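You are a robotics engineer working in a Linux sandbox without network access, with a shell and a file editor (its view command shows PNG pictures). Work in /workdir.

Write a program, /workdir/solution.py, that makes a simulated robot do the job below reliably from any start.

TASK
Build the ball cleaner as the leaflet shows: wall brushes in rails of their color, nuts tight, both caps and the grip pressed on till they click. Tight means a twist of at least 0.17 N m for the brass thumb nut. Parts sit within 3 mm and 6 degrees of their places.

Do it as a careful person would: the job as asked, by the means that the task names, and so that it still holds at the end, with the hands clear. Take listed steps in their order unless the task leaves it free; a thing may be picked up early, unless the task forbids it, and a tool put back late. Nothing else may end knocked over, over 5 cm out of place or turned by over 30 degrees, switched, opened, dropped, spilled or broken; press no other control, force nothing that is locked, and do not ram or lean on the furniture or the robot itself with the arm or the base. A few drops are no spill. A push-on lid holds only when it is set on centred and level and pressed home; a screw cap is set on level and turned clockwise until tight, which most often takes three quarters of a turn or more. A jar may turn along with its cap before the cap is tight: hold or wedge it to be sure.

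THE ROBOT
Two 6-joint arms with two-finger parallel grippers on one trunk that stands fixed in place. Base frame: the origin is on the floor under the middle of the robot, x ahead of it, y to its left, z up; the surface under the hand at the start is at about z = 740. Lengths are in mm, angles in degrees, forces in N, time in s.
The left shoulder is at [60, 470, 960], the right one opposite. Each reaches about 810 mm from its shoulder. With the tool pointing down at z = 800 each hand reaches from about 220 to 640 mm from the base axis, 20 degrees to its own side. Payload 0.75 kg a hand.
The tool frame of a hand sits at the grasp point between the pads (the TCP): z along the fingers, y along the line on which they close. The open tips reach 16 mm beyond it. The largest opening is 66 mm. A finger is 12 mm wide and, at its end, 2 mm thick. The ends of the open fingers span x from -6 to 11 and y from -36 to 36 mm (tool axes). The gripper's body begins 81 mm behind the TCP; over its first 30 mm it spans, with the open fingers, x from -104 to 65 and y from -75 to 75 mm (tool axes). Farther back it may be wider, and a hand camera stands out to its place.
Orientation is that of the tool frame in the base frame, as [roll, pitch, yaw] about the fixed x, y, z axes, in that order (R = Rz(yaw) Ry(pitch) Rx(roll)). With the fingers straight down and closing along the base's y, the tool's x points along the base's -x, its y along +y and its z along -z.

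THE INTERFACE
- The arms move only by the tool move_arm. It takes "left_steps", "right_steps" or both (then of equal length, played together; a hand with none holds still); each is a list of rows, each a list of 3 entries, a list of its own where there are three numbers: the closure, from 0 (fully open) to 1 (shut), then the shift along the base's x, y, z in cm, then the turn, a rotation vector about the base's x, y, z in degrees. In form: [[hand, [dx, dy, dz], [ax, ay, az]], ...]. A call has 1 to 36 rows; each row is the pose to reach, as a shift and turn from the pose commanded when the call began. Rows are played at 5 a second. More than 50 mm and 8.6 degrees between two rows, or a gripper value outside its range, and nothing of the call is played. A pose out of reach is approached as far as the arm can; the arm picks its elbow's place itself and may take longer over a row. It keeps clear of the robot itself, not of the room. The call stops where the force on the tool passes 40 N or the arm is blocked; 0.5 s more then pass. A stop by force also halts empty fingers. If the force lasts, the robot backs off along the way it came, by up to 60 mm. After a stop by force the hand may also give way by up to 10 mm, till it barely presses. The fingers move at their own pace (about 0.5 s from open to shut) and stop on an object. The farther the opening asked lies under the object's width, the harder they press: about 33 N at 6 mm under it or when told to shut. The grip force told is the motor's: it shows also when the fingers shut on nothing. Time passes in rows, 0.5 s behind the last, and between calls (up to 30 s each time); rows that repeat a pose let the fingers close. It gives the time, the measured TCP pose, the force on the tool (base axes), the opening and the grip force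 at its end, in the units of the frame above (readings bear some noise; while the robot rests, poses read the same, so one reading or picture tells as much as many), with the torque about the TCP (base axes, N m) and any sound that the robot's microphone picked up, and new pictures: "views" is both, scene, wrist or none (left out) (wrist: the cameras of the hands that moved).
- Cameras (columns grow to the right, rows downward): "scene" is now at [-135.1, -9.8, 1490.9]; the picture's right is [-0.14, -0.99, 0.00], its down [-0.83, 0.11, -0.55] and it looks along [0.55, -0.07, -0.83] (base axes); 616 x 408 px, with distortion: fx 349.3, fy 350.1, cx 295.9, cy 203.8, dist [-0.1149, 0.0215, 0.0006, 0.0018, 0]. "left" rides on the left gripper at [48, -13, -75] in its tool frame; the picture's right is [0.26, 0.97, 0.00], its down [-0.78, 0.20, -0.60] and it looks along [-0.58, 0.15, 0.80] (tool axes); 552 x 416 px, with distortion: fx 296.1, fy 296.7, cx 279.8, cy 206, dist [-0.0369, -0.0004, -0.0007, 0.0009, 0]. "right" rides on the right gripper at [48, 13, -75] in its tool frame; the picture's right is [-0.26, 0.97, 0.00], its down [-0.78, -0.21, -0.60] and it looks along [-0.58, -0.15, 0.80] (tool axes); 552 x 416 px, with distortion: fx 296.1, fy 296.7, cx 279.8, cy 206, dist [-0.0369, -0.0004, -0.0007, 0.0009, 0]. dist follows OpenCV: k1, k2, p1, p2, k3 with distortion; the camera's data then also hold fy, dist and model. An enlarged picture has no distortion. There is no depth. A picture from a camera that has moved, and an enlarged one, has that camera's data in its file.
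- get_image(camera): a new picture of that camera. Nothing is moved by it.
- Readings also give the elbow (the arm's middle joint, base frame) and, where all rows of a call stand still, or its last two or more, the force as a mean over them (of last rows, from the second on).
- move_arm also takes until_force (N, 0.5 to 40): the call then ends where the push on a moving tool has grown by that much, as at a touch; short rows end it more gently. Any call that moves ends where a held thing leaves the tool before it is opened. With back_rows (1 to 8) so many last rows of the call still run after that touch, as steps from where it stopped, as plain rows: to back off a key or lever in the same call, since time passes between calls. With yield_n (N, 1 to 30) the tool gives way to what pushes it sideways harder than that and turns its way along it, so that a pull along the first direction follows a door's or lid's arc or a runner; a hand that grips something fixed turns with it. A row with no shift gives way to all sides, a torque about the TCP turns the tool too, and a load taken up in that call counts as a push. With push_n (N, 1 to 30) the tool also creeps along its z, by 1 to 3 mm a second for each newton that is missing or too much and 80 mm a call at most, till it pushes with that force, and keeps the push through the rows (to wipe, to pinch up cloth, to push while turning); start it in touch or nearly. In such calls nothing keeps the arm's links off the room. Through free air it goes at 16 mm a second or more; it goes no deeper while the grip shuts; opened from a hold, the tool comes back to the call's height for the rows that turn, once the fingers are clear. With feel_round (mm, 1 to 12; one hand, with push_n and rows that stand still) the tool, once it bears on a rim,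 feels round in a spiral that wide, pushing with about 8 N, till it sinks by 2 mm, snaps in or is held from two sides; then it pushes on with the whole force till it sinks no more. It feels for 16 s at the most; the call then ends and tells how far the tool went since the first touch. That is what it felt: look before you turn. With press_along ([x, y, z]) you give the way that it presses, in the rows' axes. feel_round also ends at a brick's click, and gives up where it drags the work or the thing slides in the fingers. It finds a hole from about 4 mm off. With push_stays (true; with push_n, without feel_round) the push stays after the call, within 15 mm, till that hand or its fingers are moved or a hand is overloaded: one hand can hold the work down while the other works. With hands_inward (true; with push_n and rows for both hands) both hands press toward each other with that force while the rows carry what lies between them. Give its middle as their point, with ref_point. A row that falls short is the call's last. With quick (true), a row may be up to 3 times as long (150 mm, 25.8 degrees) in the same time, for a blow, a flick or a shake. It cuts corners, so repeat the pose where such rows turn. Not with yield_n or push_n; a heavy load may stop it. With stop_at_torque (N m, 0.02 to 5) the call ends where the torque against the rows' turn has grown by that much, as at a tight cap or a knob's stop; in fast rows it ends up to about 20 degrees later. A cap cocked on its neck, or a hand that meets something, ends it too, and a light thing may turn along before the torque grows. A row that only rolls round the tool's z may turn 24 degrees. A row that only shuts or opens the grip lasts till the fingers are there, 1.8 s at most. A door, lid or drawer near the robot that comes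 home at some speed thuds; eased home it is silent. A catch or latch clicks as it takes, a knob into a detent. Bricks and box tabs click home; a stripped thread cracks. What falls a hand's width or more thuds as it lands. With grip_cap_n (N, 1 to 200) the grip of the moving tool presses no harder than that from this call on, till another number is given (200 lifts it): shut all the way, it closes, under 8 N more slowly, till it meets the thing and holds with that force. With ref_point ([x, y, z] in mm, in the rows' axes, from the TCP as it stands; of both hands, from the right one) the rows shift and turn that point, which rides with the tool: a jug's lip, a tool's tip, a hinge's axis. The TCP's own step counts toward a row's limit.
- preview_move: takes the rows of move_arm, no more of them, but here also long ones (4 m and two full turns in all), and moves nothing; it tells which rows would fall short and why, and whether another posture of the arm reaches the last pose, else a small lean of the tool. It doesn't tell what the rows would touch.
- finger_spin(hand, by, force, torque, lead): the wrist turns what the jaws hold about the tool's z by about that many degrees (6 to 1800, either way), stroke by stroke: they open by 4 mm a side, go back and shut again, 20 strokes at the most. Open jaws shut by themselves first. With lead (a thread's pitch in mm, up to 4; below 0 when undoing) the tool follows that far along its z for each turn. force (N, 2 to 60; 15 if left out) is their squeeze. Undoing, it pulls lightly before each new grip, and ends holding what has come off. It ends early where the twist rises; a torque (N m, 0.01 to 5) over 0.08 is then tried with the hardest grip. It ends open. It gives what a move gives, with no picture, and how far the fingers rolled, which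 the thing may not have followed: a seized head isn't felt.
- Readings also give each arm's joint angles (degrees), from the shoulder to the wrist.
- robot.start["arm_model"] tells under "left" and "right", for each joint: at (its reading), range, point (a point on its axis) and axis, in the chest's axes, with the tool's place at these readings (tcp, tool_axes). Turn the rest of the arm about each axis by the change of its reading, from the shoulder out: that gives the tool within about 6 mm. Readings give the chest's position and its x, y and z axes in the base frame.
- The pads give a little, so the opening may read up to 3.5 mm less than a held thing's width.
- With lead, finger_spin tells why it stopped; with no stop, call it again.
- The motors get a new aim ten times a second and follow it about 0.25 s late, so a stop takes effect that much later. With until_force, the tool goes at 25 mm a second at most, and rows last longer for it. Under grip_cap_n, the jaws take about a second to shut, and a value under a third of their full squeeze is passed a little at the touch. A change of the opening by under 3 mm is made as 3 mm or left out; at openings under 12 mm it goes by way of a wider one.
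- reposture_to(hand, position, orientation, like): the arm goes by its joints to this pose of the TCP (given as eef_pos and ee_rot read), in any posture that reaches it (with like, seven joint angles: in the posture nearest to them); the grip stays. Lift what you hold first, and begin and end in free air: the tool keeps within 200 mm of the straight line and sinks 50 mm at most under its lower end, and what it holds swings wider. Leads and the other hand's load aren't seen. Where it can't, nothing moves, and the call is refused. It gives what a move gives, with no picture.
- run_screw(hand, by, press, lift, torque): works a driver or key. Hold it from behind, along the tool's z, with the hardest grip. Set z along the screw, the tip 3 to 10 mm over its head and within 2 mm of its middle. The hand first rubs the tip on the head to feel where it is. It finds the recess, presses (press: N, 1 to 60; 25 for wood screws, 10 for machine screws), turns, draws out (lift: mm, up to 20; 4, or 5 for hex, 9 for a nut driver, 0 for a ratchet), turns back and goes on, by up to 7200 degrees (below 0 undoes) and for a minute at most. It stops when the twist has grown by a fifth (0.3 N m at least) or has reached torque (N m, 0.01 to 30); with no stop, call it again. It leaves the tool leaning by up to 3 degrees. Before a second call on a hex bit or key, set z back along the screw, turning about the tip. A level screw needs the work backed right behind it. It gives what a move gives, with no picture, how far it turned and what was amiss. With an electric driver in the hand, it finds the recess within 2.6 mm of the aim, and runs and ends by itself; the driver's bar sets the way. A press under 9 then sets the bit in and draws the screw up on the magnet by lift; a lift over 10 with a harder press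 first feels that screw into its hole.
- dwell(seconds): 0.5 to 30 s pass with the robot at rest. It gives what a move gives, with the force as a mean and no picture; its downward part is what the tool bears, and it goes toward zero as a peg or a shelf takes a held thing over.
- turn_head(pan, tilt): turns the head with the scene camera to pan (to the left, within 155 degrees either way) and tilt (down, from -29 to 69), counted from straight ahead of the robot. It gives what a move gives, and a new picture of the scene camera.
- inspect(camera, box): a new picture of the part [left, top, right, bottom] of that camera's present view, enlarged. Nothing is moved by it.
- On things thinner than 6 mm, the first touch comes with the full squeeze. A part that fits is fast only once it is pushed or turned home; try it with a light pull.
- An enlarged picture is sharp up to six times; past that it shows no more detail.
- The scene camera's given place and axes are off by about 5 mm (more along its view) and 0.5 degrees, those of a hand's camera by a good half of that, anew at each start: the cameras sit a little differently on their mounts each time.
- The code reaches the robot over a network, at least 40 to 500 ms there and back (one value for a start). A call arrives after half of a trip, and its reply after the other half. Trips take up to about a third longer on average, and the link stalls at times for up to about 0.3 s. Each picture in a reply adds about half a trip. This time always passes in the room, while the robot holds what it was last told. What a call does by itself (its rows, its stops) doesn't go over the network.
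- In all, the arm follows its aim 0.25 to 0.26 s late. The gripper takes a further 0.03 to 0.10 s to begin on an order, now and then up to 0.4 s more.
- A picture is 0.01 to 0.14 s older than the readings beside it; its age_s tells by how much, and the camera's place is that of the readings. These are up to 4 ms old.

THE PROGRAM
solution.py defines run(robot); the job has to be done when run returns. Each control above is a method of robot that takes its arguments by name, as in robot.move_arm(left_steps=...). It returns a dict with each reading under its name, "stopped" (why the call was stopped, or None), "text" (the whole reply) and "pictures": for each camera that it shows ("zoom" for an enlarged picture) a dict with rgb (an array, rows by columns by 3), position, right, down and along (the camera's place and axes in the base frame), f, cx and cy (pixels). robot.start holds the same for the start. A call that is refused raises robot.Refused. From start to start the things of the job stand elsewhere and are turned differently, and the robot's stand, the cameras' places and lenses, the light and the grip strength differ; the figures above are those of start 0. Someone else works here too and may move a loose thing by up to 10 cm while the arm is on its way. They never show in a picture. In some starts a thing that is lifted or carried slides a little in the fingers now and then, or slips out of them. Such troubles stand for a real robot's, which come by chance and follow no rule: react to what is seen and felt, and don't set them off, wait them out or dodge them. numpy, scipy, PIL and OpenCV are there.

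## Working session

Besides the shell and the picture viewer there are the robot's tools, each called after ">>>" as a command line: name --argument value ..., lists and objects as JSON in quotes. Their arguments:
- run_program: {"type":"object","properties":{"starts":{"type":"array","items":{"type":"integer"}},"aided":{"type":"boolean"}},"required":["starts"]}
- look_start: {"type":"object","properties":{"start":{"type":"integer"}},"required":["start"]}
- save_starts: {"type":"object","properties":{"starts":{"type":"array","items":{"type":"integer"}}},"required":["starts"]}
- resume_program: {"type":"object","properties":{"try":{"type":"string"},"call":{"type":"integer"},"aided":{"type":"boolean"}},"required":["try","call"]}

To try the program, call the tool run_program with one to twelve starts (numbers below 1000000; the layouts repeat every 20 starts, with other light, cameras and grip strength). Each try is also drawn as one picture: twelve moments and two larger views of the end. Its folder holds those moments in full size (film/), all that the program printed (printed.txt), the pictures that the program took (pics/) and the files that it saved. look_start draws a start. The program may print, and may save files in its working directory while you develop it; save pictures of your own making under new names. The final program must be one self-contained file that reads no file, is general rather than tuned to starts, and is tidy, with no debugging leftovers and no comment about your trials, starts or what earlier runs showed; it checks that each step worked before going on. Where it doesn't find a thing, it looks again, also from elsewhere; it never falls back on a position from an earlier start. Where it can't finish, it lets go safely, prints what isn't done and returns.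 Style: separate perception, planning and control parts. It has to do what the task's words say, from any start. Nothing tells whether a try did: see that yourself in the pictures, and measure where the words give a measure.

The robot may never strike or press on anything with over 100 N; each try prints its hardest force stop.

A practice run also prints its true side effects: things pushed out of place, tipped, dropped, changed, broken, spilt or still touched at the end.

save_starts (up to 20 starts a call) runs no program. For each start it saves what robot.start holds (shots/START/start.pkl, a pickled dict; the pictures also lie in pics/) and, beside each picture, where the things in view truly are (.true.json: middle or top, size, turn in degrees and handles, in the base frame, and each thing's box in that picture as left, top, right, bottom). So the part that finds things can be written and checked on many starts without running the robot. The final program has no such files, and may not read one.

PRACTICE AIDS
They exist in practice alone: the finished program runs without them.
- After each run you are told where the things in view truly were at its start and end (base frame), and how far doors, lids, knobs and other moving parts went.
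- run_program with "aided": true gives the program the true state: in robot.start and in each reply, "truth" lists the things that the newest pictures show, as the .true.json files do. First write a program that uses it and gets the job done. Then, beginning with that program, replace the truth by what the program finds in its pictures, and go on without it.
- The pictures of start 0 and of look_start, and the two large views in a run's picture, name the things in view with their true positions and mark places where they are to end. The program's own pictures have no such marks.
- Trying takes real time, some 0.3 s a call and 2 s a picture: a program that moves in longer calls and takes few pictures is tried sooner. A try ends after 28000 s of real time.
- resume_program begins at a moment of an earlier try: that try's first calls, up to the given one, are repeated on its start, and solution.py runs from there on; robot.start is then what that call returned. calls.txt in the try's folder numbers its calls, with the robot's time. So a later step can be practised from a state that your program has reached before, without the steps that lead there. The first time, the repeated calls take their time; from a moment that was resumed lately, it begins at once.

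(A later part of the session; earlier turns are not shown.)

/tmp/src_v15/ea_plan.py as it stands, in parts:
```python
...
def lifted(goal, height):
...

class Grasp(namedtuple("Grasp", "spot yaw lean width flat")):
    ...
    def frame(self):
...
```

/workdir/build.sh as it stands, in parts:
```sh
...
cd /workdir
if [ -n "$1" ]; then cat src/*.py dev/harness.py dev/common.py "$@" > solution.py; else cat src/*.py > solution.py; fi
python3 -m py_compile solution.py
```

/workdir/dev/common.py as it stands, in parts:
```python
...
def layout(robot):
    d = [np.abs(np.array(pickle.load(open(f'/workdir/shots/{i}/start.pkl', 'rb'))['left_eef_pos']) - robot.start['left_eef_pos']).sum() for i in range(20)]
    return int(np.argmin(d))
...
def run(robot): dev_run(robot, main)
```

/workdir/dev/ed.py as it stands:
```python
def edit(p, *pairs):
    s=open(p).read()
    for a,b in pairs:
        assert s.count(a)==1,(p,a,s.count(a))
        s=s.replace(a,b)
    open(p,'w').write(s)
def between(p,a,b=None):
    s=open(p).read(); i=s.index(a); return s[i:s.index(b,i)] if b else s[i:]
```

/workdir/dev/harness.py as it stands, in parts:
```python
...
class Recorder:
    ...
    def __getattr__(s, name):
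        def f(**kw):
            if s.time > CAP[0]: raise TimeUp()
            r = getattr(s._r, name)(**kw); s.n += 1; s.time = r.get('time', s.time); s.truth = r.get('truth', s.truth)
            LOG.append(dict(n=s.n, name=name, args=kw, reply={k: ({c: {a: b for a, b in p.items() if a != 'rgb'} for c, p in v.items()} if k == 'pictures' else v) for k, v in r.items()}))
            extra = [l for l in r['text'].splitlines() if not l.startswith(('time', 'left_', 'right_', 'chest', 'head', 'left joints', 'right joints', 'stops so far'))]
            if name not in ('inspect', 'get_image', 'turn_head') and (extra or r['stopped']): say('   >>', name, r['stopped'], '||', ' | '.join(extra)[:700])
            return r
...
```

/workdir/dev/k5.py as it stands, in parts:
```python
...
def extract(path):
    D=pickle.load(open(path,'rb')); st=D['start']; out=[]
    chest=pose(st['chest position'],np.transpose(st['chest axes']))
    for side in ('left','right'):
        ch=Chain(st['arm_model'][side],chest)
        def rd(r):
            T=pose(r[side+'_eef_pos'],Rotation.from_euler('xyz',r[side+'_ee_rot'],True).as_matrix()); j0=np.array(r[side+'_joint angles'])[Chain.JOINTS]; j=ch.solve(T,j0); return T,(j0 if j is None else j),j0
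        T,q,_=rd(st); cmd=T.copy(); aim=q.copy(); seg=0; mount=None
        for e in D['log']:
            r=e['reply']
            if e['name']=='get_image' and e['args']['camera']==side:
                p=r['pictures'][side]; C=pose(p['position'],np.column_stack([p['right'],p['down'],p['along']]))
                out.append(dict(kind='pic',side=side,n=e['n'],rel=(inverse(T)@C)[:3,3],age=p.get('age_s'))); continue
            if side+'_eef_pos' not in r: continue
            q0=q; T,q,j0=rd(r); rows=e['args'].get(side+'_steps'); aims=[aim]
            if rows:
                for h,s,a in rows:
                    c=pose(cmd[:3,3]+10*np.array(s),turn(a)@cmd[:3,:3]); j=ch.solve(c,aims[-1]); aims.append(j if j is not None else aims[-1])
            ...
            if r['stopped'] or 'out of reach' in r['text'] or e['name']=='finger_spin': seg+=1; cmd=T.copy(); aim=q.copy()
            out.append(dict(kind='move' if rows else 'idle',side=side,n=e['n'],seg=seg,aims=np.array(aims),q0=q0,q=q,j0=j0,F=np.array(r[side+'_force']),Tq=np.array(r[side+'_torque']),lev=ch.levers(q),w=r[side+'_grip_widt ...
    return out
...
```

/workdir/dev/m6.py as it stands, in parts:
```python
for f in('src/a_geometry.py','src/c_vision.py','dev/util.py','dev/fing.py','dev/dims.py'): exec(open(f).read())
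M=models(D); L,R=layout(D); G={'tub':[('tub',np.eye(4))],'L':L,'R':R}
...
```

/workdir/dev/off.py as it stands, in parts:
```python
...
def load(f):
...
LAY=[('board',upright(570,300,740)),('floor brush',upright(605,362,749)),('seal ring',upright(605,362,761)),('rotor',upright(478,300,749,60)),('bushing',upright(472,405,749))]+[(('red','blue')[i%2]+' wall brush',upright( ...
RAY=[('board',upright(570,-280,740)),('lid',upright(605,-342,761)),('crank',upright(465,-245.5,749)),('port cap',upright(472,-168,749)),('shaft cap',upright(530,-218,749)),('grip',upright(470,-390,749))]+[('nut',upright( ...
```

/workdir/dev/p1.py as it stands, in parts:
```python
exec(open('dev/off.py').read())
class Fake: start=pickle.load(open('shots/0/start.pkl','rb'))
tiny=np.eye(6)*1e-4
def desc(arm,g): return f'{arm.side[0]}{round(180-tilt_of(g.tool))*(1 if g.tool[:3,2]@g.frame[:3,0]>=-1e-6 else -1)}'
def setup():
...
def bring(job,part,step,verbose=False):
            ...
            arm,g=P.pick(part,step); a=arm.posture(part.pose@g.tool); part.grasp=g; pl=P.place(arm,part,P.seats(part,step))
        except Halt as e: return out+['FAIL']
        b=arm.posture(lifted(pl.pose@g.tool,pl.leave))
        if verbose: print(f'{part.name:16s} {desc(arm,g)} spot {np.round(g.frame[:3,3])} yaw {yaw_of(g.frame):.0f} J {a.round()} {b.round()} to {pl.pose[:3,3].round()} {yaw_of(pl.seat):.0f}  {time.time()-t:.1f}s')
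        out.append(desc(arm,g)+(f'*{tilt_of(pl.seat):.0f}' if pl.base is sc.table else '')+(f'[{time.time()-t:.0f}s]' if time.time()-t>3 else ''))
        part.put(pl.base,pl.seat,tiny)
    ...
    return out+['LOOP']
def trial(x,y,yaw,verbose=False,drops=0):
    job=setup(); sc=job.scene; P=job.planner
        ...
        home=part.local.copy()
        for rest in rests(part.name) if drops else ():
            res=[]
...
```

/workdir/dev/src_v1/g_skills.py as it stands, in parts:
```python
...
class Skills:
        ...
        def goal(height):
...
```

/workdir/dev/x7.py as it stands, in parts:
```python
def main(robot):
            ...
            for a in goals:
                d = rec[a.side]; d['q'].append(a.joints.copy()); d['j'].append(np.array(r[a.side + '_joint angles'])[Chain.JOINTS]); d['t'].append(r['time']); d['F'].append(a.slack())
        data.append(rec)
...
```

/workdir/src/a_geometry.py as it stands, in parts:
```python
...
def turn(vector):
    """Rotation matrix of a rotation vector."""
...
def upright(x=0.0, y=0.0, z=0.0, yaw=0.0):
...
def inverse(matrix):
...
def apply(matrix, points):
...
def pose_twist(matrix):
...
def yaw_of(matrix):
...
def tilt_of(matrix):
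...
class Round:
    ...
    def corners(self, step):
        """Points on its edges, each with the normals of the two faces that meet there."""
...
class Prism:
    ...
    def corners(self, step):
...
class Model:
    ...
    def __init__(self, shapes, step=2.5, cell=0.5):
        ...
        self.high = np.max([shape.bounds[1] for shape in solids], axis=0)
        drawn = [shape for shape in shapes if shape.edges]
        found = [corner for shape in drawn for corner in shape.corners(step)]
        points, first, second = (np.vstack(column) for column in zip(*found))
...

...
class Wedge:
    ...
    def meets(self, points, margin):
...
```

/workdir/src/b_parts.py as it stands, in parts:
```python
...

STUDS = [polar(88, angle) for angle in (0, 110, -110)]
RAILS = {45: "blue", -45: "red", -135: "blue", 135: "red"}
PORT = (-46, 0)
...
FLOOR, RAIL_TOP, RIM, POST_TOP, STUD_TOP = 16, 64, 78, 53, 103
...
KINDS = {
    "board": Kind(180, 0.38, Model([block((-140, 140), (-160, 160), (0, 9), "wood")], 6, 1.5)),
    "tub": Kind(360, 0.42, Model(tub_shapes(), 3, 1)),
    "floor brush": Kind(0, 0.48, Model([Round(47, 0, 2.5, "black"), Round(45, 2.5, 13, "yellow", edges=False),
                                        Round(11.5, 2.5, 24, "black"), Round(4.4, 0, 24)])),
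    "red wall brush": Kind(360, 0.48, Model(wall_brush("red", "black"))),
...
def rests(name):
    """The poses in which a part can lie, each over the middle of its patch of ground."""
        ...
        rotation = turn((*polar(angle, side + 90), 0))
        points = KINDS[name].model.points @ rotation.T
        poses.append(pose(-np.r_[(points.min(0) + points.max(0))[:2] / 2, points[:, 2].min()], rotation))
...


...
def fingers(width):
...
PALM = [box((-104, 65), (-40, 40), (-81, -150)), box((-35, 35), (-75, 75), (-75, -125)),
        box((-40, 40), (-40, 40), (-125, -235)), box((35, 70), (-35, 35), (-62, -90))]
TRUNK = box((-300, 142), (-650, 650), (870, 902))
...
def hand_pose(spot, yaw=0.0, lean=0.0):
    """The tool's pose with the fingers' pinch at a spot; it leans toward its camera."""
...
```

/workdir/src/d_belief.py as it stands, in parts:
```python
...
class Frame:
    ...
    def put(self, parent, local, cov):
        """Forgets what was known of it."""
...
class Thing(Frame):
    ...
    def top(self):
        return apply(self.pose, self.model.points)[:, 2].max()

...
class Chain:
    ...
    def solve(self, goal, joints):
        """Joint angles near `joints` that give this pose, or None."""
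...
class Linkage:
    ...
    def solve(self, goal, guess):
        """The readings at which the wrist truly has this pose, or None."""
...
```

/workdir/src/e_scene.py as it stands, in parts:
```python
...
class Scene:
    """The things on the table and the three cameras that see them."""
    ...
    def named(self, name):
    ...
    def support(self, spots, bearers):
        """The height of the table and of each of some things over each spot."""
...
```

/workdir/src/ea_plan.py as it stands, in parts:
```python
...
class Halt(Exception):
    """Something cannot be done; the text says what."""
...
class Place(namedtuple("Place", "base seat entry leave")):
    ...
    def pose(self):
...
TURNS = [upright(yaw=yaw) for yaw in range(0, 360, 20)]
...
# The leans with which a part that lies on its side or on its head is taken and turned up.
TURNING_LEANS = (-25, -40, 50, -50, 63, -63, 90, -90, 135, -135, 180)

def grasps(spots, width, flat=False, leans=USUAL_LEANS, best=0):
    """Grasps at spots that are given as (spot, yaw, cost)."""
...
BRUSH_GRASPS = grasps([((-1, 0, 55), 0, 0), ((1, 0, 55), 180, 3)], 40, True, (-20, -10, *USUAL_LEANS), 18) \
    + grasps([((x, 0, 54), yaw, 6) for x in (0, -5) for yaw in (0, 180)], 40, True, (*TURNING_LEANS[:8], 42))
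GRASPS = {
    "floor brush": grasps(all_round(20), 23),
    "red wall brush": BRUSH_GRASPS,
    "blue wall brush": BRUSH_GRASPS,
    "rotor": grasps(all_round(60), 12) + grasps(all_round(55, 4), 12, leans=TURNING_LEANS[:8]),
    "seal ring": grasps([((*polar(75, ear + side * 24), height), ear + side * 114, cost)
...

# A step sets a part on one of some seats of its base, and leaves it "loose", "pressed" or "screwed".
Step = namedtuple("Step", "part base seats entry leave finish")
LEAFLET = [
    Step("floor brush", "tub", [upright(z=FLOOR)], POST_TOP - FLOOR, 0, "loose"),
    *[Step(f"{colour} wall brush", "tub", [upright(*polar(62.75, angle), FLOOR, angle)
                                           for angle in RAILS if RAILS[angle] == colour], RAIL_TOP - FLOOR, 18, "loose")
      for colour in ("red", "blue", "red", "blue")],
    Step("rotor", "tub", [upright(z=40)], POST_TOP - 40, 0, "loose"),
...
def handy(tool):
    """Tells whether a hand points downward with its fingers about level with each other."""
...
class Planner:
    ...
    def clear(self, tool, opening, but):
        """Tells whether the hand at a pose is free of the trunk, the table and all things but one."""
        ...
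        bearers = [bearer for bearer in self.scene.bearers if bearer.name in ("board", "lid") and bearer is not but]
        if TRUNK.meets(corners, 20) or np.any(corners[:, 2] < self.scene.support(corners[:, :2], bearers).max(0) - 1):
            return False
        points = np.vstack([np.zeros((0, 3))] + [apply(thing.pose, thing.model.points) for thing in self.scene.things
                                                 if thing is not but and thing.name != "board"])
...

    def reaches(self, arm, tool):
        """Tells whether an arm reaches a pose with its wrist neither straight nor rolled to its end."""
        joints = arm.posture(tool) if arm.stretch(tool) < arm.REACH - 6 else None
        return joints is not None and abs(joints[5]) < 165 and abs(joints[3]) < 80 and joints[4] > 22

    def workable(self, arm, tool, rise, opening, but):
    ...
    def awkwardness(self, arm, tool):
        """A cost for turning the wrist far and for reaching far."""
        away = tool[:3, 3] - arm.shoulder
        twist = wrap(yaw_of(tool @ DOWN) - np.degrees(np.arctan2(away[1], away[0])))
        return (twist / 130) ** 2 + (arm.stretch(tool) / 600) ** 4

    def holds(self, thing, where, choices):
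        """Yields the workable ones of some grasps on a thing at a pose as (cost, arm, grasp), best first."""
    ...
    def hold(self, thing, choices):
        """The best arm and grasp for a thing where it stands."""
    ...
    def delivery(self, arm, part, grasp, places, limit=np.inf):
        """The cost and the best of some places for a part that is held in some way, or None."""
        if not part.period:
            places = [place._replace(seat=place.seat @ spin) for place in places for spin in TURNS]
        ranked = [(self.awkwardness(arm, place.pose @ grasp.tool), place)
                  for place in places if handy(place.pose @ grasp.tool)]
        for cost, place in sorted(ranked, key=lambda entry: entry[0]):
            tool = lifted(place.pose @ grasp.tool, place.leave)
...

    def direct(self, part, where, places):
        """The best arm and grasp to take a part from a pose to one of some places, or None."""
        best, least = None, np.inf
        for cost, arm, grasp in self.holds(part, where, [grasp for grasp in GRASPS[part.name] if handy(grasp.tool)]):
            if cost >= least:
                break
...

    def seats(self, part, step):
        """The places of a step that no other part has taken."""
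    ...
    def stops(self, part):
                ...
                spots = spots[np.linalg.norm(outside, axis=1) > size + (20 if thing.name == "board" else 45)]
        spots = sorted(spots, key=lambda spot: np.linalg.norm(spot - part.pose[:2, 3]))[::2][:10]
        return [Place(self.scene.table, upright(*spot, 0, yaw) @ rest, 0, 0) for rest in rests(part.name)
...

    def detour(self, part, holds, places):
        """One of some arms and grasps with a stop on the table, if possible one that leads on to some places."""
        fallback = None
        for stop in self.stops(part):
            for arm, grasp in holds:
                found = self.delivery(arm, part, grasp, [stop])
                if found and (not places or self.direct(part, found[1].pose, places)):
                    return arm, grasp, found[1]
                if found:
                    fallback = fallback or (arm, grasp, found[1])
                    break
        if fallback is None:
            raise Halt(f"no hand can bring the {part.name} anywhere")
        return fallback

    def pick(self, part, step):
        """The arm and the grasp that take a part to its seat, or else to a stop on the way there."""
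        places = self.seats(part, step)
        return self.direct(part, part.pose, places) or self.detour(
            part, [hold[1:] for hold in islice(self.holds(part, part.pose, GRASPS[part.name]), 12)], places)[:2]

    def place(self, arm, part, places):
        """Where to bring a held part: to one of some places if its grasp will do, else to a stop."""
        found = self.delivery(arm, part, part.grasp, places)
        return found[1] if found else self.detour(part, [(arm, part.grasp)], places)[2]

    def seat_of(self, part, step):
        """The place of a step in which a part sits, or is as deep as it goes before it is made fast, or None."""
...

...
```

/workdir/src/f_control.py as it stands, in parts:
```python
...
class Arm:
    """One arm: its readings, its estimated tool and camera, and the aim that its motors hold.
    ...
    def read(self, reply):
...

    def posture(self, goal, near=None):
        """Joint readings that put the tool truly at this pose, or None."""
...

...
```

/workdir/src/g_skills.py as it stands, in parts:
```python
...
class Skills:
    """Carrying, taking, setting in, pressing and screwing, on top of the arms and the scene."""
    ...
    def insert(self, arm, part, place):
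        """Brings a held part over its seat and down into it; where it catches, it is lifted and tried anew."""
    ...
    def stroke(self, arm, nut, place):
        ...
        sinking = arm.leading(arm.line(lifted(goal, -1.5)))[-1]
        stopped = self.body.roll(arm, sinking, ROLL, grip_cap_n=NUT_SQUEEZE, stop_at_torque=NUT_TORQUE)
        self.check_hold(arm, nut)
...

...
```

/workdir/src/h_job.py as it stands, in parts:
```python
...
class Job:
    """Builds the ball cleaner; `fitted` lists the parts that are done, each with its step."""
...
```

```bash
cd /workdir && cat > /tmp/e1.py <<'EOF'
exec(open('dev/ed.py').read())
edit('src/f_control.py', ('''    def posture(self, goal, near=None):''','''    def bend(self, goal):
        """About how far the wrist is bent with the tool at this pose."""
        away, stretch = apply(goal, (0, 0, -200)) - self.shoulder, self.stretch(goal)
        upper, fore = np.linalg.norm(np.diff(self.chain.points[[1, 2, 4]], axis=0), axis=1)
        dip = np.arccos(np.clip((fore ** 2 + stretch ** 2 - upper ** 2) / (2 * fore * stretch), -1, 1)) \\
            - np.arcsin(away[2] / stretch)
        forearm = np.r_[np.cos(dip) * away[:2] / np.linalg.norm(away[:2]), -np.sin(dip)]
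        return np.degrees(np.arccos(np.clip(forearm @ goal[:3, 2], -1, 1)))

    def posture(self, goal, near=None):'''))
edit('src/ea_plan.py',
('''        joints = arm.posture(tool) if arm.stretch(tool) < arm.REACH - 6 else None
        return joints is not None and abs(joints[5]) < 165 and abs(joints[3]) < 80 and joints[4] > 22
''','''        joints = arm.posture(tool) if arm.stretch(tool) < arm.REACH - 6 and arm.bend(tool) > 15 else None
        return joints is not None and abs(joints[5]) < 165 and abs(joints[3]) < 100 and joints[4] > 10
'''),
('''        """A cost for turning the wrist far and for reaching far."""''','''        """A cost for turning the wrist far, for holding it straight and for reaching far."""'''),
('''        return (twist / 130) ** 2 + (arm.stretch(tool) / 600) ** 4''','''        return (twist / 130) ** 2 + (22 / (arm.bend(tool) + 1)) ** 2 + (arm.stretch(tool) / 600) ** 4'''),
('TURNING_LEANS = (-25, -40, 50, -50, 63, -63, 90, -90, 135, -135, 180)','TURNING_LEANS = (-25, -40, 50, -50, 63, -63, 90, -90, 130, -140, 180)'))
EOF
python3 /tmp/e1.py; cat > dev/p2.py <<'EOF'
sys_args=__import__('sys').argv[1:]; __import__('sys').argv[1:]=[]
exec(open('dev/p1.py').read())
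job=setup(); sc=job.scene; P=job.planner; tub=sc.tub; tub.put(sc.table,upright(292,-35,0,5),tiny)
for name in ('red wall brush','blue wall brush'):
  part=sc.named(name)[0]; step=next(s for s in LEAFLET if s.part==name)
  for pl in P.seats(part,step):
    out=[]
    for g in GRASPS[name]:
        if not handy(g.tool) or tilt_of(g.tool)>145: continue
        for arm in job.body.arms:
            tool=lifted(pl.pose@g.tool,pl.leave)
            r=P.reaches(arm,tool) and P.reaches(arm,lifted(tool,62)); c=P.clear(tool,48,part)
            if g.frame[0,3] in(0,): out.append(f"{desc(arm,g)}y{yaw_of(g.frame):.0f}:{'R' if r else '-'}{'C' if c else '-'}")
    print(name,round(yaw_of(pl.seat)),' '.join(out))
for rest in rests(name):
    T=upright(350,-300,740,0)@rest
    print(rest[:3,2].round(1),' '.join(f"{desc(arm,g)[1:]}y{yaw_of(g.frame):.0f}x{g.frame[0,3]:.0f}:{'C' if P.clear(T@g.tool,g.opening,part) else '-'}" for g in GRASPS[name] if handy(T@g.tool)))
EOF
python3 dev/p2.py; python3 dev/p1.py 292,-35,5,1
```

```text
red wall brush -45 l-40y0:-C r-40y0:RC l50y0:R- r50y0:R- l-50y0:-C r-50y0:RC l63y0:-- r63y0:R- l-63y0:-C r-63y0:RC l42y0:RC r42y0:RC l-40y180:R- r-40y180:R- l50y180:-C r50y180:RC l-50y180:R- r-50y180:R- l63y180:-C r63y180:RC l-63y180:-- r-63y180:R- l42y180:-C r42y180:RC
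red wall brush 135 l-40y0:R- r-40y0:R- l50y0:-- r50y0:R- l-50y0:R- r-50y0:-- l63y0:-- r63y0:R- l-63y0:-- r-63y0:-- l42y0:-C r42y0:RC l-40y180:-C r-40y180:RC l50y180:R- r50y180:-- l-50y180:-- r-50y180:R- l63y180:-- r63y180:-- l-63y180:-- r-63y180:R- l42y180:R- r42y180:R-
blue wall brush 45 l-40y0:RC r-40y0:-C l50y0:-- r50y0:-- l-50y0:RC r-50y0:-C l63y0:-- r63y0:-- l-63y0:RC r-63y0:-C l42y0:-C r42y0:-C l-40y180:-- r-40y180:-- l50y180:RC r50y180:-C l-50y180:-- r-50y180:-- l63y180:RC r63y180:-C l-63y180:-- r-63y180:-- l42y180:RC r42y180:-C
blue wall brush -135 l-40y0:-- r-40y0:-- l50y0:R- r50y0:-- l-50y0:-- r-50y0:-- l63y0:R- r63y0:-- l-63y0:-- r-63y0:-- l42y0:RC r42y0:-C l-40y180:RC r-40y180:RC l50y180:-- r50y180:-- l-50y180:R- r-50y180:-- l63y180:-- r63y180:-- l-63y180:R- r-63y180:-- l42y180:-- r42y180:--
[ 1. -0.  0.] 26y0x-1:- 34y0x-1:- 42y0x-1:- 50y0x0:- 63y0x0:- 90y0x0:- 42y0x0:- -25y180x0:- -40y180x0:- -50y180x0:- -63y180x0:- -90y180x0:- 50y0x-5:- 63y0x-5:C 90y0x-5:C 42y0x-5:- -25y180x-5:- -40y180x-5:- -50y180x-5:- -63y180x-5:- -90y180x-5:C
[-1.  0.  0.] 26y180x1:- 34y180x1:- 42y180x1:- -25y0x0:- -40y0x0:- -50y0x0:- -63y0x0:- -90y0x0:- 50y180x0:- 63y180x0:- 90y180x0:- 42y180x0:- -25y0x-5:- -40y0x-5:- -50y0x-5:- -63y0x-5:- -90y0x-5:- 50y180x-5:- 63y180x-5:- 90y180x-5:- 42y180x-5:-
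floor brush      l0 spot [ 0.  0. 20.] yaw -20 J [11. 54. 57. -0. 69. -9.] [ 65.  54.  56.  -0.  70. -10.] to [292. -35. 756.] -60  0.1s
red wall brush   l18 spot [-1.  0. 55.] yaw 0 J [ 31.  52.  55. -11.  57.  35.] [65. 49. 56. -9. 58. 29.] to [340. -75. 756.] -45  0.0s
blue wall brush  l34 spot [-1.  0. 55.] yaw 0 J [ 30.  59.  48. -23.  45.  42.] [ 60.  47.  66.  37.  60. -87.] to [252. -83. 756.] -135  0.0s
red wall brush   l18 spot [-1.  0. 55.] yaw 0 J [ 40.  31.  96. -18.  40.  52.] [  65.   49.   56.    8.   91. -156.] to [244.   5. 756.] 135  0.0s
blue wall brush  l18 spot [-1.  0. 55.] yaw 0 J [ 35.  40.  79. -14.  47.  43.] [ 65.  49.  56. -16.  83. 119.] to [332.  13. 756.] 45  0.0s
rotor            l0 spot [ 0.  0. 60.] yaw -80 J [22. 31. 93.  0. 56.  2.] [ 65.  49.  53.  -0.  78. -10.] to [292. -35. 780.] 0  0.1s
seal ring        l0 spot [ 5. 75.  3.] yaw -4 J [ 3. 54. 59.  0. 68. -1.] [61. 35. 81.  0. 64. 62.] to [292. -35. 818.] 0  0.0s
lid              r0 spot [-46.   0.  13.] yaw 30 J [ 14.  45.  73.  -0.  61. -16.] [66. 31. 86.  0. 63. 31.] to [292. -35. 823.] 0  0.0s
nut              r34 spot [ 0.  0. 11.] yaw 40 J [ 25.  64.  45.  14.  38. -24.] [  45.   14.  122.   52.   38. -101.] to [ 269. -120.  828.] 60  0.1s
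nut              r18 spot [ 0.  0. 11.] yaw 20 J [31. 60. 49. -4. 53. 13.] [55. 33. 82. -4. 47. 13.] to [380. -27. 828.] 20  0.0s
nut              r0 spot [ 0.  0. 11.] yaw 120 J [ 33.  61.  46.  -0.  74. -87.] [69. 47. 55.  0. 78.  4.] to [255.  45. 828.] -60  0.1s
port cap         r0 spot [0. 0. 9.] yaw 40 J [36. 46. 75. -0. 59. -4.] [67. 31. 86.  0. 63.  2.] to [246. -39. 832.] 20  0.1s
bushing          l0 spot [ 0.  0. 15.] yaw 0 J [  9.  31. 103.   0.  45.   9.] [65. 49. 54.  0. 77. 50.] to [292. -35. 822.] -20  0.1s
crank            r0 spot [  0. -16.   9.] yaw -90 J [ 27.  37.  94.   0.  49. 117.] [ 61.  30.  83.   0.  66. 146.] to [292. -35. 849.] 0  0.0s
grip             r0 spot [ 0.  0. 22.] yaw 20 J [ 11.  30. 103.  -0.  46.  -9.] [58. 22. 91. -0. 67. -7.] to [297. -97. 859.] 40  0.1s
shaft cap        r0 spot [0. 0. 9.] yaw 20 J [28. 50. 67.  0. 63.  8.] [62. 33. 76. -0. 71. -3.] to [292. -35. 861.] 40  0.1s
292 -35 5 l15 l15 r34 r0 l0 l18 l34 l18 l18 l0 l0 r0 r34 (r0) r18 (r0) r0 (l0) r0 (r0) l0 r0 r0 (r0) r0 (r0)
[('right', array([292., -35.])), ('right', array([432., -35.])), ('left', array([292., 105.])), ('right', array([ 292., -175.])), ('left', array([570., 300.])), ('right', array([ 570., -280.])), ('left', array([680.,   0.])), ('left', array([700., 400.]))]
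```

```bash
cd /workdir && cat > dev/p3.py <<'EOF'
__import__('sys').argv[1:]=[]
exec(open('dev/p1.py').read())
job=setup(); sc=job.scene; P=job.planner; tub=sc.tub; tub.put(sc.table,upright(292,-35,0,5),tiny)
part=sc.named('red wall brush')[0]; step=LEAFLET[1]; pl=P.seats(part,step)[0]
pts=apply(tub.pose,tub.model.points)
for lean,yaw in ((50,0),(-40,180),(-43,180)):
  for leave in (18,24,30):
    tool=lifted(pl.pose@hand_pose((0,0,54),yaw,lean),leave)
    lumps=[(l,tool@at) for l,at in fingers(48)]+[(l,tool) for l in PALM]
    print(lean,leave,[(i,apply(inverse(tub.pose),pts[np.all(apply(inverse(at),pts)@l.planes[:,:3].T+l.planes[:,3]<1.5,axis=1)][0]).round()) for i,(l,at) in enumerate(lumps) if l.meets(apply(inverse(at),pts),1.5)], TRUNK.meets(np.vstack([apply(at,l.vertices) for l,at in lumps]),20))
EOF
python3 dev/p3.py; ls runs/015_start10/pics | head -60 | tr '\n' ' '
```

```text
50 18 [(0, array([ 26., -65.,  78.])), (2, array([ 65., -26.,  78.]))] False
50 24 [] False
50 30 [] False
-40 18 [(4, array([-27.,  83., 102.]))] False
-40 24 [(4, array([-27.,  83., 102.]))] False
-40 30 [(4, array([-27.,  83., 102.]))] False
-43 18 [(4, array([-27.,  83., 102.]))] False
-43 24 [(4, array([-27.,  83., 102.]))] False
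-43 30 [(4, array([-27.,  83., 102.]))] False
000_left.json 000_left.png 000_right.json 000_right.png 000_scene.json 000_scene.png 002_scene.json 002_scene.png 003_zoom.json 003_zoom.png 004_zoom.json 004_zoom.png 005_zoom.json 005_zoom.png 008_left.json 008_left.png 011_left.json 011_left.png 025_left.json 025_left.png 030_right.json 030_right.png 034_right.json 034_right.png 047_right.json 047_right.png 050_left.json 050_left.png 052_left.json 052_left.png 057_left.json 057_left.png 060_left.json 060_left.png 062_left.json 062_left.png 076_left.json 076_left.png 084_left.json 084_left.png 087_left.json 087_left.png 089_left.json 089_left.png 095_left.json 095_left.png 097_left.json 097_left.png 099_left.json 099_left.png 111_left.json 111_left.png 113_left.json 113_left.png 118_left.json 118_left.png 125_left.json 125_left.png 127_left.json 127_left.png 
```

```bash
cd /workdir && cat > /tmp/e2.py <<'EOF'
exec(open('dev/ed.py').read())
edit('src/a_geometry.py',
('''        drawn = [shape for shape in shapes if shape.edges]
''','''        self.hull = np.vstack([corner[0] for shape in solids for corner in shape.corners(step)])
        drawn = [shape for shape in shapes if shape.edges]
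'''))
edit('src/b_parts.py',('points = KINDS[name].model.points @ rotation.T','points = KINDS[name].model.hull @ rotation.T'))
edit('src/d_belief.py',('return apply(self.pose, self.model.points)[:, 2].max()','return apply(self.pose, self.model.hull)[:, 2].max()'))
edit('src/b_parts.py',('RAILS = {45: "blue", -45: "red", -135: "blue", 135: "red"}','RAILS = {135: "red", -135: "blue", -45: "red", 45: "blue"}'),
('for angle in (0, 110, -110)]','for angle in (0, -110, 110)]'))
edit('src/ea_plan.py',
('''    + grasps([((x, 0, 54), yaw, 6) for x in (0, -5) for yaw in (0, 180)], 40, True, (*TURNING_LEANS[:8], 42))''',
 '''    + grasps([((-3.5, 0, 54), yaw, 6) for yaw in (0, 180)], 40, True, (*TURNING_LEANS[:8], 42))'''),
('RAIL_TOP - FLOOR, 18, "loose")','RAIL_TOP - FLOOR, 25, "loose")'),
('''        if TRUNK.meets(corners, 20) or np.any(corners[:, 2] < self.scene.support(corners[:, :2], bearers).max(0) - 1):
            return False
        points = np.vstack([np.zeros((0, 3))] + [apply(thing.pose, thing.model.points)''','''        if TRUNK.meets(corners, 20) or np.any(corners[:, 2] < self.scene.support(corners[:, :2], bearers).max(0) - 2.5):
            return False
        points = np.vstack([np.zeros((0, 3))] + [apply(thing.pose, thing.model.points)'''),
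('''        if not part.period:
            places = [place._replace(seat=place.seat @ spin) for place in places for spin in TURNS]
        ranked = [(self.awkwardness(arm, place.pose @ grasp.tool), place)
                  for place in places if handy(place.pose @ grasp.tool)]
''','''        turned = [(rank, place._replace(seat=place.seat @ spin))
                  for rank, place in enumerate(places) for spin in TURNS[:1 if part.period else None]]
        ranked = [(3 * rank + self.awkwardness(arm, place.pose @ grasp.tool), place)
                  for rank, place in turned if handy(place.pose @ grasp.tool)]
'''),
('''"""The cost and the best of some places for a part that is held in some way, or None."""''','''"""The cost and the first of some places that suits a part that is held in some way, or None."""'''),
('''# A step sets a part on one of some seats of its base,''','''# A step sets a part on the first free seat of its base,'''),
)
EOF
python3 /tmp/e2.py; python3 dev/p1.py 292,-35,5 286,-42,2 302,-34,9; timeout 550 python3 dev/p1.py 292,-35,5,0,5
```

```text
292 -35 5 l15 l15 r34 r0 l0 l18 l34 l18 l18 l0 l0 r0 r34 (r0) r18 (r0) r0 (l0) r0 (r0) l0 r0 r0 (r0) r0 (r0)
286 -42 2 l15 l15 r34 r0 l0 l18 l34 l18 l18 l0 l0 r0 r34 (r0) r18 (r0) r0 (l0) r0 (r0) l0 r0 r0 (r0) r0 (r0)
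302 -34 9 l15 l15 r34 r0 l0 l18 l34 l18 l18 l0 l0 r0 r34 (r0) r18 (r0) r0 (l0) r0 (r0) l0 r0 r0 (r0) r0 (r0)
floor brush      rest 0: l0 l0 l0 l0 l0
red wall brush   rest 90: FAIL FAIL FAIL FAIL FAIL
red wall brush   rest 90: FAIL FAIL FAIL FAIL FAIL
blue wall brush  rest 90: FAIL FAIL FAIL FAIL l-90*90,l-40
blue wall brush  rest 90: FAIL FAIL FAIL FAIL l90*90,l-63
red wall brush   rest 90: l-90*90,l50 l-50*90,l50 l90*90,l50 FAIL FAIL
red wall brush   rest 90: FAIL l90*90,r-40 l-63*90,r-40 l90*90[4s],l-63*90[3s],r-40 l-63*90[4s],l-63*90[4s],r-40
blue wall brush  rest 90: l63*90[4s],l50*90[4s],l50*90[4s],l-40*90[4s],LOOP l-90*90[4s],l90*90[4s],l90*90[4s],l90*90[4s],LOOP l-50*90,l-50*90,l-50*90,l-40*90,LOOP l-50*90[3s],l-50*90,l-50*90,l-40*90,LOOP l-50*90[3s],l-50*90,l-50*90,l-40*90,LOOP
blue wall brush  rest 90: l90*90,l-63 l42 l-63 l90*90,l-63 FAIL
rotor            rest 0: l0 l0 l0 l0 l0
rotor            rest 108: l-50*0,l0 l-63*0,l0 l-90*108[5s],l-63*0,l0 l90*108[5s],l-63*0,l0 l-63*0,l0
rotor            rest 108: FAIL l63*0,l0 l90*108[4s],l-90*108[4s],l-90*108[4s],l-90*108[4s],LOOP l-63*0,l0 l90*108[3s],l-90*108[4s],l-90*108[4s],l-90*108[4s],LOOP
rotor            rest 108: FAIL l-63 l-50 FAIL l90*108,l-63
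seal ring        rest 0: l0 l0 l0 l10 l26
lid              rest 0: r0 r10 r0 r0 r18
nut              rest 0: r34 r26 r10 r10 r34
nut              rest 51: r18 r90*51,r42 FAIL r42 r-63
nut              rest 90: r-50 r130*90,l-40 FAIL r130*90,l-40 r90*51,r42
nut              rest 180: FAIL FAIL r-140*180,l-140*180,l-140*180,l-140*180,LOOP r180*180,r-140*180,r-140*180,r-140*180,LOOP r-140*180[4s],l-140*180,l-140*180,l-140*180,LOOP
nut              rest 0: r0 r34 r18 FAIL l18
nut              rest 51: r-40 FAIL FAIL r34 r18
nut              rest 90: r90*51,r42 r90*51,r42 r90*51,r42 FAIL r-63
nut              rest 180: r180*180,r180*180,r180*180,r180*180,LOOP r180*180,r-140*180[4s],r-140*180[4s],r-140*180[4s],LOOP FAIL r-140*180,l-140*180,l-140*180,l-140*180,LOOP FAIL
nut              rest 0: r0 r0 r0 r10 r10
nut              rest 51: r-50*51,r42 r50*0,r0 r-63*51,r18 FAIL r18
nut              rest 90: r-90*51,r42 r-63*51,r18 r-63*51,r42 r-50*51,r42 FAIL
nut              rest 180: r-140*180,r-140*180[3s],r-140*180[3s],r-140*180[3s],LOOP r-140*180,r-140*180,r-140*180,r-140*180,LOOP r-140*180,r-140*180,r-140*180,r-140*180,LOOP r-140*180,r-140*180,r-140*180,r-140*180,LOOP r-140*180[4s],r-140*180,r-140*180,r-140*180,LOOP
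port cap         rest 0: r0 r0 r0 r0 FAIL
port cap         rest 90: r50 r50 r-63*90,r50 r50 r50
port cap         rest 180: r-140*90,r50 r-140*90,r50 r-140*90[5s],r42 r-140*90,l42 r-140*90,r50
bushing          rest 0: l0 l0 l0 l0 l0
bushing          rest 50: l0 l26 l10 l10 l10
bushing          rest 90: l-90*50,l34 l50*0,l0 l50*0,l0 l50*0,l0 l-63*50[3s],l10
bushing          rest 180: l-140*180[8s],l-140*180[9s],l-140*180[9s],l-140*180[9s],LOOP l-140*180[5s],l-140*180[6s],l-140*180[6s],l-140*180[6s],LOOP l-140*180[6s],l-140*180[6s],l-140*180[6s],l-140*180[6s],LOOP l-140*180[8s],l-140*180[7s],l-140*180[7s],l-140*180[7s],LOOP l-140*180[9s],l-140*180[10s],l-140*180[9s],l-140*180[10s],LOOP
crank            rest 0: r0 r0 r0 r0 r0
crank            rest 90: r50 r-50*0,r0 FAIL r-90*90,r50 r63*0,r0
crank            rest 90: r-90*90,r-40 r-50 r90*90,r-40 r50 r63*0,r0
grip             rest 0: r0 r0 r0 r0 r10
grip             rest 87: r50 r90*87,r50 r-90*87,r50 r-90*87,r50 r50
shaft cap        rest 0: r0 r0 r0 r0 r0
shaft cap        rest 90: FAIL r-90*90,r50 FAIL r-50 FAIL
shaft cap        rest 180: r-140*180[6s],r-140*180,r-140*180,r-140*180,LOOP r-140*180[4s],r-140*180,r-140*180,r-140*180,LOOP r-140*180[5s],r-140*180[5s],r-140*180[5s],r-140*180[5s],LOOP r-140*180[5s],r-140*180,r-140*180,r-140*180,LOOP r-140*180,r-140*180,r-140*180,r-140*180,LOOP
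292 -35 5 l15 l15 r34 r0 l0 l18 l34 l18 l18 l0 l0 r0 r34 (r0) r18 (r0) r0 (l0) r0 (r0) l0 r0 r0 (r0) r0 (r0)
```

```bash
cd /workdir && python3 - <<'EOF'
s=open('dev/p1.py').read()
s=s.replace("""        except Halt as e: return out+['FAIL']""","""        except Halt as e:
            gs=[g for g in GRASPS[part.name] if handy(part.pose@g.tool)]
            R=[any(P.reaches(a,part.pose@g.tool) and P.reaches(a,lifted(part.pose@g.tool,50)) for a in P.arms) for g in gs]; C=[P.clear(part.pose@g.tool,g.opening,part) for g in gs]
            return out+[f'FAIL({part.pose[0,3]:.0f},{part.pose[1,3]:.0f},h{len(gs)} R{sum(R)} C{sum(C)} RC{sum(np.array(R)&C)})']""")
s=s.replace("for rest in rests(part.name) if drops else ():","for rest in rests(part.name) if drops and (not only or only in part.name) else ():").replace("drops=0)","drops=0,only='')")
open('dev/p1.py','w').write(s)
EOF
(timeout 500 python3 dev/p1.py "292,-35,5,0,5,'wall'" > /tmp/a.txt & timeout 500 python3 dev/p1.py "292,-35,5,0,4,'nut'" "292,-35,5,0,5,'shaft'" > /tmp/b.txt; wait); cat /tmp/a.txt /tmp/b.txt | cut -c1-260
```

```text
red wall brush   rest 90: FAIL(493,127,h12 R0 C0 RC0) FAIL(578,102,h12 R1 C0 RC0) l-63*90,l50 FAIL(556,109,h12 R6 C0 RC0) FAIL(568,107,h12 R10 C0 RC0)
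red wall brush   rest 90: l-90*90[5s],l-90*90,r-40 l-63*90,r-40 l-90*90,r-40 r-50 l-90*90,r-40
blue wall brush  rest 90: l90*90,l-40 l-40 FAIL(667,175,h12 R0 C8 RC0) FAIL(573,178,h12 R0 C8 RC0) l90*90,l-40
blue wall brush  rest 90: FAIL(574,102,h12 R0 C0 RC0) FAIL(631,64,h12 R8 C2 RC0) FAIL(661,174,h12 R0 C9 RC0) FAIL(583,185,h12 R0 C9 RC0) FAIL(688,240,h12 R0 C3 RC0)
red wall brush   rest 90: l90*90,l50 l90*90,l50 FAIL(433,93,h12 R10 C0 RC0) l-90*90,l50 FAIL(380,130,h12 R2 C0 RC0)
red wall brush   rest 90: FAIL(427,107,h12 R2 C0 RC0) FAIL(398,220,h12 R4 C0 RC0) l-50*90,r-40 l90*90[3s],r-40 l-63*90,r-40
blue wall brush  rest 90: FAIL(511,133,h12 R0 C7 RC0) l63*90[4s],l50*90[5s],l-40*90[4s],l-40*90[4s],LOOP FAIL(472,-0,h12 R0 C7 RC0) FAIL(528,186,h12 R0 C8 RC0) l-50*90[4s],l-50*90[4s],l-50*90,l-40*90,LOOP
blue wall brush  rest 90: FAIL(489,154,h12 R12 C0 RC0) l50 l-90*90,l50 l90*90,l-63 l90*90,l-50
292 -35 5 l15 l15 r34 r0 l0 l18 l34 l18 l18 l0 l0 r0 r34 (r0) r18 (r0) r0 (l0) r0 (r0) l0 r0 r0 (r0) r0 (r0)
nut              rest 0: r18 r10 r18 r10
nut              rest 51: FAIL(646,-61,h51 R2 C31 RC0) r90*51,r42 r-40 r18
nut              rest 90: FAIL(537,-118,h38 R3 C2 RC0) r130*90,l-40 r-50 r90*51,r42
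nut              rest 180: r-140*180,l-140*180,l-140*180,l-140*180,LOOP r-140*180,l-140*180,l-140*180,l-140*180,LOOP r-140*180,r-140*180,r-140*180,r-140*180,LOOP FAIL(588,-111,h54 R9 C2 RC0)
nut              rest 0: r0 r18 r18 FAIL(600,-118,h234 R40 C3 RC0)
nut              rest 51: r18 r-40 r-40 r-40
nut              rest 90: FAIL(561,-116,h38 R20 C0 RC0) r-90*51,r42 r130*90,l-40 FAIL(434,-153,h38 R9 C0 RC0)
nut              rest 180: r180*180,r180*180,r180*180,r180*180,LOOP l-140*180,l-140*180,l-140*180,l-140*180,LOOP r180*180,r180*180,r180*180,r180*180,LOOP r180*180,r180*180,r180*180,r180*180,LOOP
nut              rest 0: r0 r10 r18 r0
nut              rest 51: FAIL(424,-121,h51 R22 C0 RC0) r42 r18 r18
nut              rest 90: r-90*51,r42 r-63*51,r42 r90*51,r42 r-90*51,r42
nut              rest 180: FAIL(493,-117,h54 R30 C0 RC0) r-140*180[3s],r-140*180,r-140*180,r-140*180,LOOP r-140*180,r-140*180,r-140*180,r-140*180,LOOP r-140*180,r-140*180,r-140*180,r-140*180,LOOP
292 -35 5 l15 l15 r34 r0 l0 l18 l34 l18 l18 l0 l0 r0 r34 (r0) r18 (r0) r0 (l0) r0 (r0) l0 r0 r0 (r0) r0 (r0)
shaft cap        rest 0: r0 r0 r0 r0 r0
shaft cap        rest 90: r-63 r90*90,r-50 FAIL(389,-138,h38 R9 C0 RC0) r90*90,r50 r90*90,r-50
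shaft cap        rest 180: r-140*180[5s],r-140*180[5s],r-140*180[5s],r-140*180[5s],LOOP r-140*180[6s],r-140*180[7s],r-140*180[7s],r-140*180[7s],LOOP r-140*180[5s],r-140*180[3s],r-140*180[3s],r-140*180,LOOP r-140*180[5s],r-140*180,r-140*180,r-140*180[3s],LOOP r
292 -35 5 l15 l15 r34 r0 l0 l18 l34 l18 l18 l0 l0 r0 r34 (r0) r18 (r0) r0 (l0) r0 (r0) l0 r0 r0 (r0) r0 (r0)
```

View /workdir/runs/015_start10/pics/004_zoom.png

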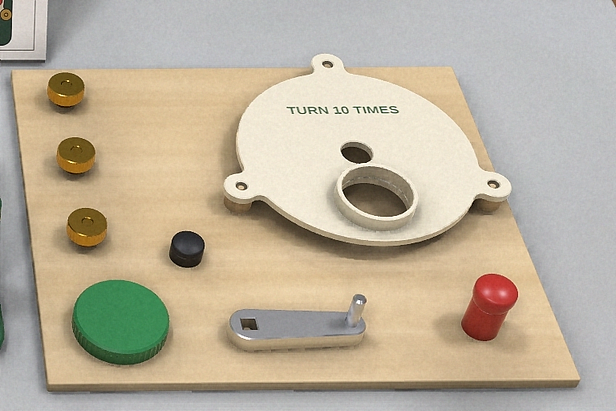

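```bash
cd /workdir && cat > /tmp/e3.py <<'EOF'
exec(open('dev/ed.py').read())
old=between('src/ea_plan.py','    def detour(self','    def seat_of(')
edit('src/ea_plan.py',
('90, -90, 130, -140, 180)','90, -90, 140, -130, 180)'),
('''    + grasps([((-3.5, 0, 54), yaw, 6) for yaw in (0, 180)], 40, True, (*TURNING_LEANS[:8], 42))''',
 '''    + grasps([((-3.5, 0, 54), yaw, 6) for yaw in (0, 180)], 40, True, (*TURNING_LEANS[:8], 42)) \\
    + grasps([((-3.5, 0, z), yaw, 9) for z in (30, 8) for yaw in (0, 180)], 40, True, (90, -90, 63, -63, 117, -117))'''),
('''        for cost, arm, grasp in self.holds(part, where, [grasp for grasp in GRASPS[part.name] if handy(grasp.tool)]):
''','''        choices = [grasp for grasp in GRASPS[part.name] if tilt_of(grasp.tool) + tilt_of(places[0].seat) > 110]
        for cost, arm, grasp in self.holds(part, where, choices):
'''),
('''[::2][:10]''','''[::3][:8]'''),
(old,'''    def detour(self, part, holds, places):
        """One of some arms and grasps, and a stop from which the part gets on to some places or more upright."""
        stops = self.stops(part)
        for stop in stops:
            found = next(((arm, grasp, delivery[1]) for arm, grasp in holds
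                          if (delivery := self.delivery(arm, part, grasp, [stop]))), None)
            better = [other for other in stops if tilt_of(other.seat) < tilt_of(stop.seat) - 20
                      and np.linalg.norm((other.seat - stop.seat)[:2, 3]) < 35][::-1]
            if found and (not places or self.direct(part, found[2].pose, places)
                          or better and self.direct(part, found[2].pose, better)):
                return found
        raise Halt(f"no hand can bring the {part.name} to its place")

    def pick(self, part, step):
        """The arm and the grasp that take a part to its seat, or else to a stop on the way there."""
        places = self.seats(part, step)
        return self.direct(part, part.pose, places) or self.detour(
            part, [hold[1:] for hold in islice(self.holds(part, part.pose, GRASPS[part.name]), 12)], places)[:2]

    def place(self, arm, part, places):
        """Where to bring a held part: to one of some places if its grasp will do, else to a stop."""
        found = self.delivery(arm, part, part.grasp, places)
        return found[1] if found else self.detour(part, [(arm, part.grasp)], places)[2]

'''))
EOF
python3 /tmp/e3.py; python3 --version; (timeout 560 python3 dev/p1.py "292,-35,5,0,4,'wall'" "292,-35,5,0,3,'rotor'" > /tmp/a.txt & timeout 560 python3 dev/p1.py  "292,-35,5,0,3,'shaft'" "292,-35,5,0,2,'nut'" "292,-35,5,0,2,'bush'" > /tmp/b.txt; wait); cat /tmp/a.txt /tmp/b.txt | grep -v '^292' | cut -c1-200
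```

```text
Python 3.13.15
red wall brush   rest 90: FAIL(493,127,h24 R7 C0 RC0) FAIL(578,102,h24 R3 C4 RC0) l-90*90,r-40 FAIL(556,109,h24 R10 C0 RC0)
red wall brush   rest 90: FAIL(563,167,h24 R4 C7 RC0) FAIL(461,111,h24 R17 C7 RC7) l-63*90,r-40 l117*90,r-40
blue wall brush  rest 90: l117*90,r-40 FAIL(524,84,h24 R0 C8 RC0) l-90*90,l63 l90*90,l-40
blue wall brush  rest 90: l-90*90,l-63 l-40 FAIL(593,122,h24 R13 C8 RC0) l-90*90,l-63
red wall brush   rest 90: l-63*90,l50 l117*90,r50 l-63*90,l50 l-90*90,l50
red wall brush   rest 90: l-63*90,r-40 l-90*90[4s],r-40 l-90*90,r-40 l90*90,r-40
blue wall brush  rest 90: FAIL(444,55,h24 R14 C16 RC14) FAIL(434,130,h24 R10 C0 RC0) FAIL(533,109,h24 R16 C8 RC6) FAIL(477,162,h24 R19 C11 RC9)
blue wall brush  rest 90: l-40 l90*90,l50 l-63*90,l-50 l-50
rotor            rest 0: l0 l0 l0
rotor            rest 108: l-63*0,l0 l-63*0,l0 l-63*0,l0
rotor            rest 108: l-90*108,l-63*0,l0 l-63*0,l0 l-63*0,l0
rotor            rest 108: FAIL(381,132,h18 R4 C7 RC0) l-90*108,l-63 l-63
shaft cap        rest 0: r0 r0 r0
shaft cap        rest 90: r-50 r50 r-63
shaft cap        rest 180: r140*90,l-40 r-130*90,r-63 r-130*90,r-63
nut              rest 0: r18 r10
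nut              rest 51: r18 r42
nut              rest 90: r-50 r140*90,r90*51,r50
nut              rest 180: r180*180,r-130*90,r90*51,r50 r140*90,l-40
nut              rest 0: r0 r0
nut              rest 51: r18 FAIL(419,-135,h51 R46 C0 RC0)
nut              rest 90: r90*51,r42 r50
nut              rest 180: r140*90,r90*51,r-40 r180*180,r-130*90,r63
nut              rest 0: r10 r10
nut              rest 51: r-63*51,r42 r-50*51,r42
nut              rest 90: r-90*51,r-40 r-90*51,r42
nut              rest 180: FAIL(509,-116,h54 R29 C0 RC0) r180*180,r-130*90,r50*0,r0
bushing          rest 0: l0 l0
bushing          rest 50: l0 l26
bushing          rest 90: l42*0,l0 l50*0,l0
bushing          rest 180: l-130*90,l63*50,l0 l-130*90,l-40*0,l0
```

```bash
cd /workdir && cat > dev/mock.py <<'EOF'
"""A kinematic stand-in to shake out plain errors: python3 dev/mock.py [script]"""
exec(open('dev/off.py').read())
START=pickle.load(open('shots/0/start.pkl','rb'))
tiny=np.eye(6)*1e-2
class Mock:
    class Refused(Exception): pass
    def __init__(s):
        s.start=START; s.state={k:v for k,v in START.items() if k!='pictures'}; s.state['time']=0.; s.job=None; s.strokes=0; s.snap=False
        s.cmd={}; s.joints={}
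    def base(s,**k): return {**s.state,'stopped':None,'text':'',**k}
    def move_arm(s,left_steps=None,right_steps=None,**k):
        job=s.job; stopped=None; heard=None
        for arm,rows in ((job.body.left,left_steps),(job.body.right,right_steps)):
            if not rows: continue
            assert len(rows)<=36
            sd=arm.side; T0=s.cmd.get(sd,arm.reading); J=s.joints.get(sd,arm.joints); prev=T0
            for c,d,r in rows:
                T=pose(T0[:3,3]+10*np.array(d),turn(r)@T0[:3,:3]); tw=pose_twist(inverse(prev)@T)
                if np.linalg.norm(tw[:3])>50 or (np.linalg.norm(tw[3:])>8.6 and not (np.linalg.norm(tw[3:5])<1 and abs(tw[5])<=24)): raise s.Refused(f'step {tw}')
                prev=T; J=arm.chain.solve(T,J)
            s.cmd[sd]=T; s.joints[sd]=J
            s.state[sd+'_eef_pos']=T[:3,3].tolist(); s.state[sd+'_ee_rot']=Rotation.from_matrix(T[:3,:3]).as_euler('xyz',True).tolist()
            s.state[sd+'_joint angles']=np.insert(J,2,0).tolist(); w=(1-c)*66
            near=[t for t in job.scene.things if t.grasp and t.grasp.width and (t.parent is arm.tool or np.linalg.norm(((t.pose@t.grasp.tool)-T)[:3,3])<25)]
            s.state[sd+'_grip_width']=max([w]+[t.grasp.width-1.3 for t in near]); s.state['time']+=0.2*len(rows)+0.9
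        if 'stop_at_torque' in k:
            s.strokes+=1
            if s.strokes>=7: stopped='torque'
            if s.strokes==8: s.strokes=0
        if s.snap: heard='snap'; s.snap=False
        return s.base(stopped=stopped,heard=heard)
    def turn_head(s,**k): return s.base(pictures={'scene':START['pictures']['scene']})
    def inspect(s,**k): return dict(pictures={'zoom':START['pictures']['scene']},text='',stopped=None)
    def get_image(s,camera): return dict(pictures={camera:START['pictures'][camera]},text='',stopped=None)
Arm.BAND=Arm.BAND*0+0.011; Arm.SAG=Arm.SAG*0; Arm.STIFFNESS=Arm.STIFFNESS*10; Arm.READ_STIFFNESS=Arm.READ_STIFFNESS*100
Scene.measure=lambda *a,**k: True
Scene.calibrate=lambda *a: True
Scene.realign=lambda *a: 0
def survey(sc):
    for n,T in LAY+RAY+[('tub',upright(530,10,740,3))]:
        t=next((t for t in sc.kit if t.name==n and not t.parent and not t.grasp),None)
        if t and not hasattr(sc,'once'): t.put(sc.table,inverse(sc.table.pose)@T,tiny); t.doubt=tiny
    sc.once=1
Scene.survey=survey
def hunt(sc,thing,*a):
    thing.put(sc.table,upright(380,200 if thing.pose[1,3]>0 else -250,0,30)@rests(thing.name)[-1],tiny); return True
Scene.hunt=hunt
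_bd=Skills.bear_down
def bd(self,*a): M.snap=True; _bd(self,*a)
Skills.bear_down=bd
M=Mock(); _init=Job.__init__
def init(self,robot): _init(self,robot); M.job=self
Job.__init__=init
os.makedirs('/tmp/mock',exist_ok=True)
if sys.argv[1:]:
    for f in ['dev/harness.py','dev/common.py',sys.argv[1]]: exec(compile(open(f).read(),f,'exec'))
    layout=lambda robot:int(sys.argv[2]); os.chdir('/tmp/mock')
t0=time.time(); run(M); print('robot time',round(M.state['time']),'cpu',round(time.time()-t0))
EOF
timeout 560 python3 dev/mock.py
```

```text
The ball cleaner is built.
robot time 779 cpu 8
```

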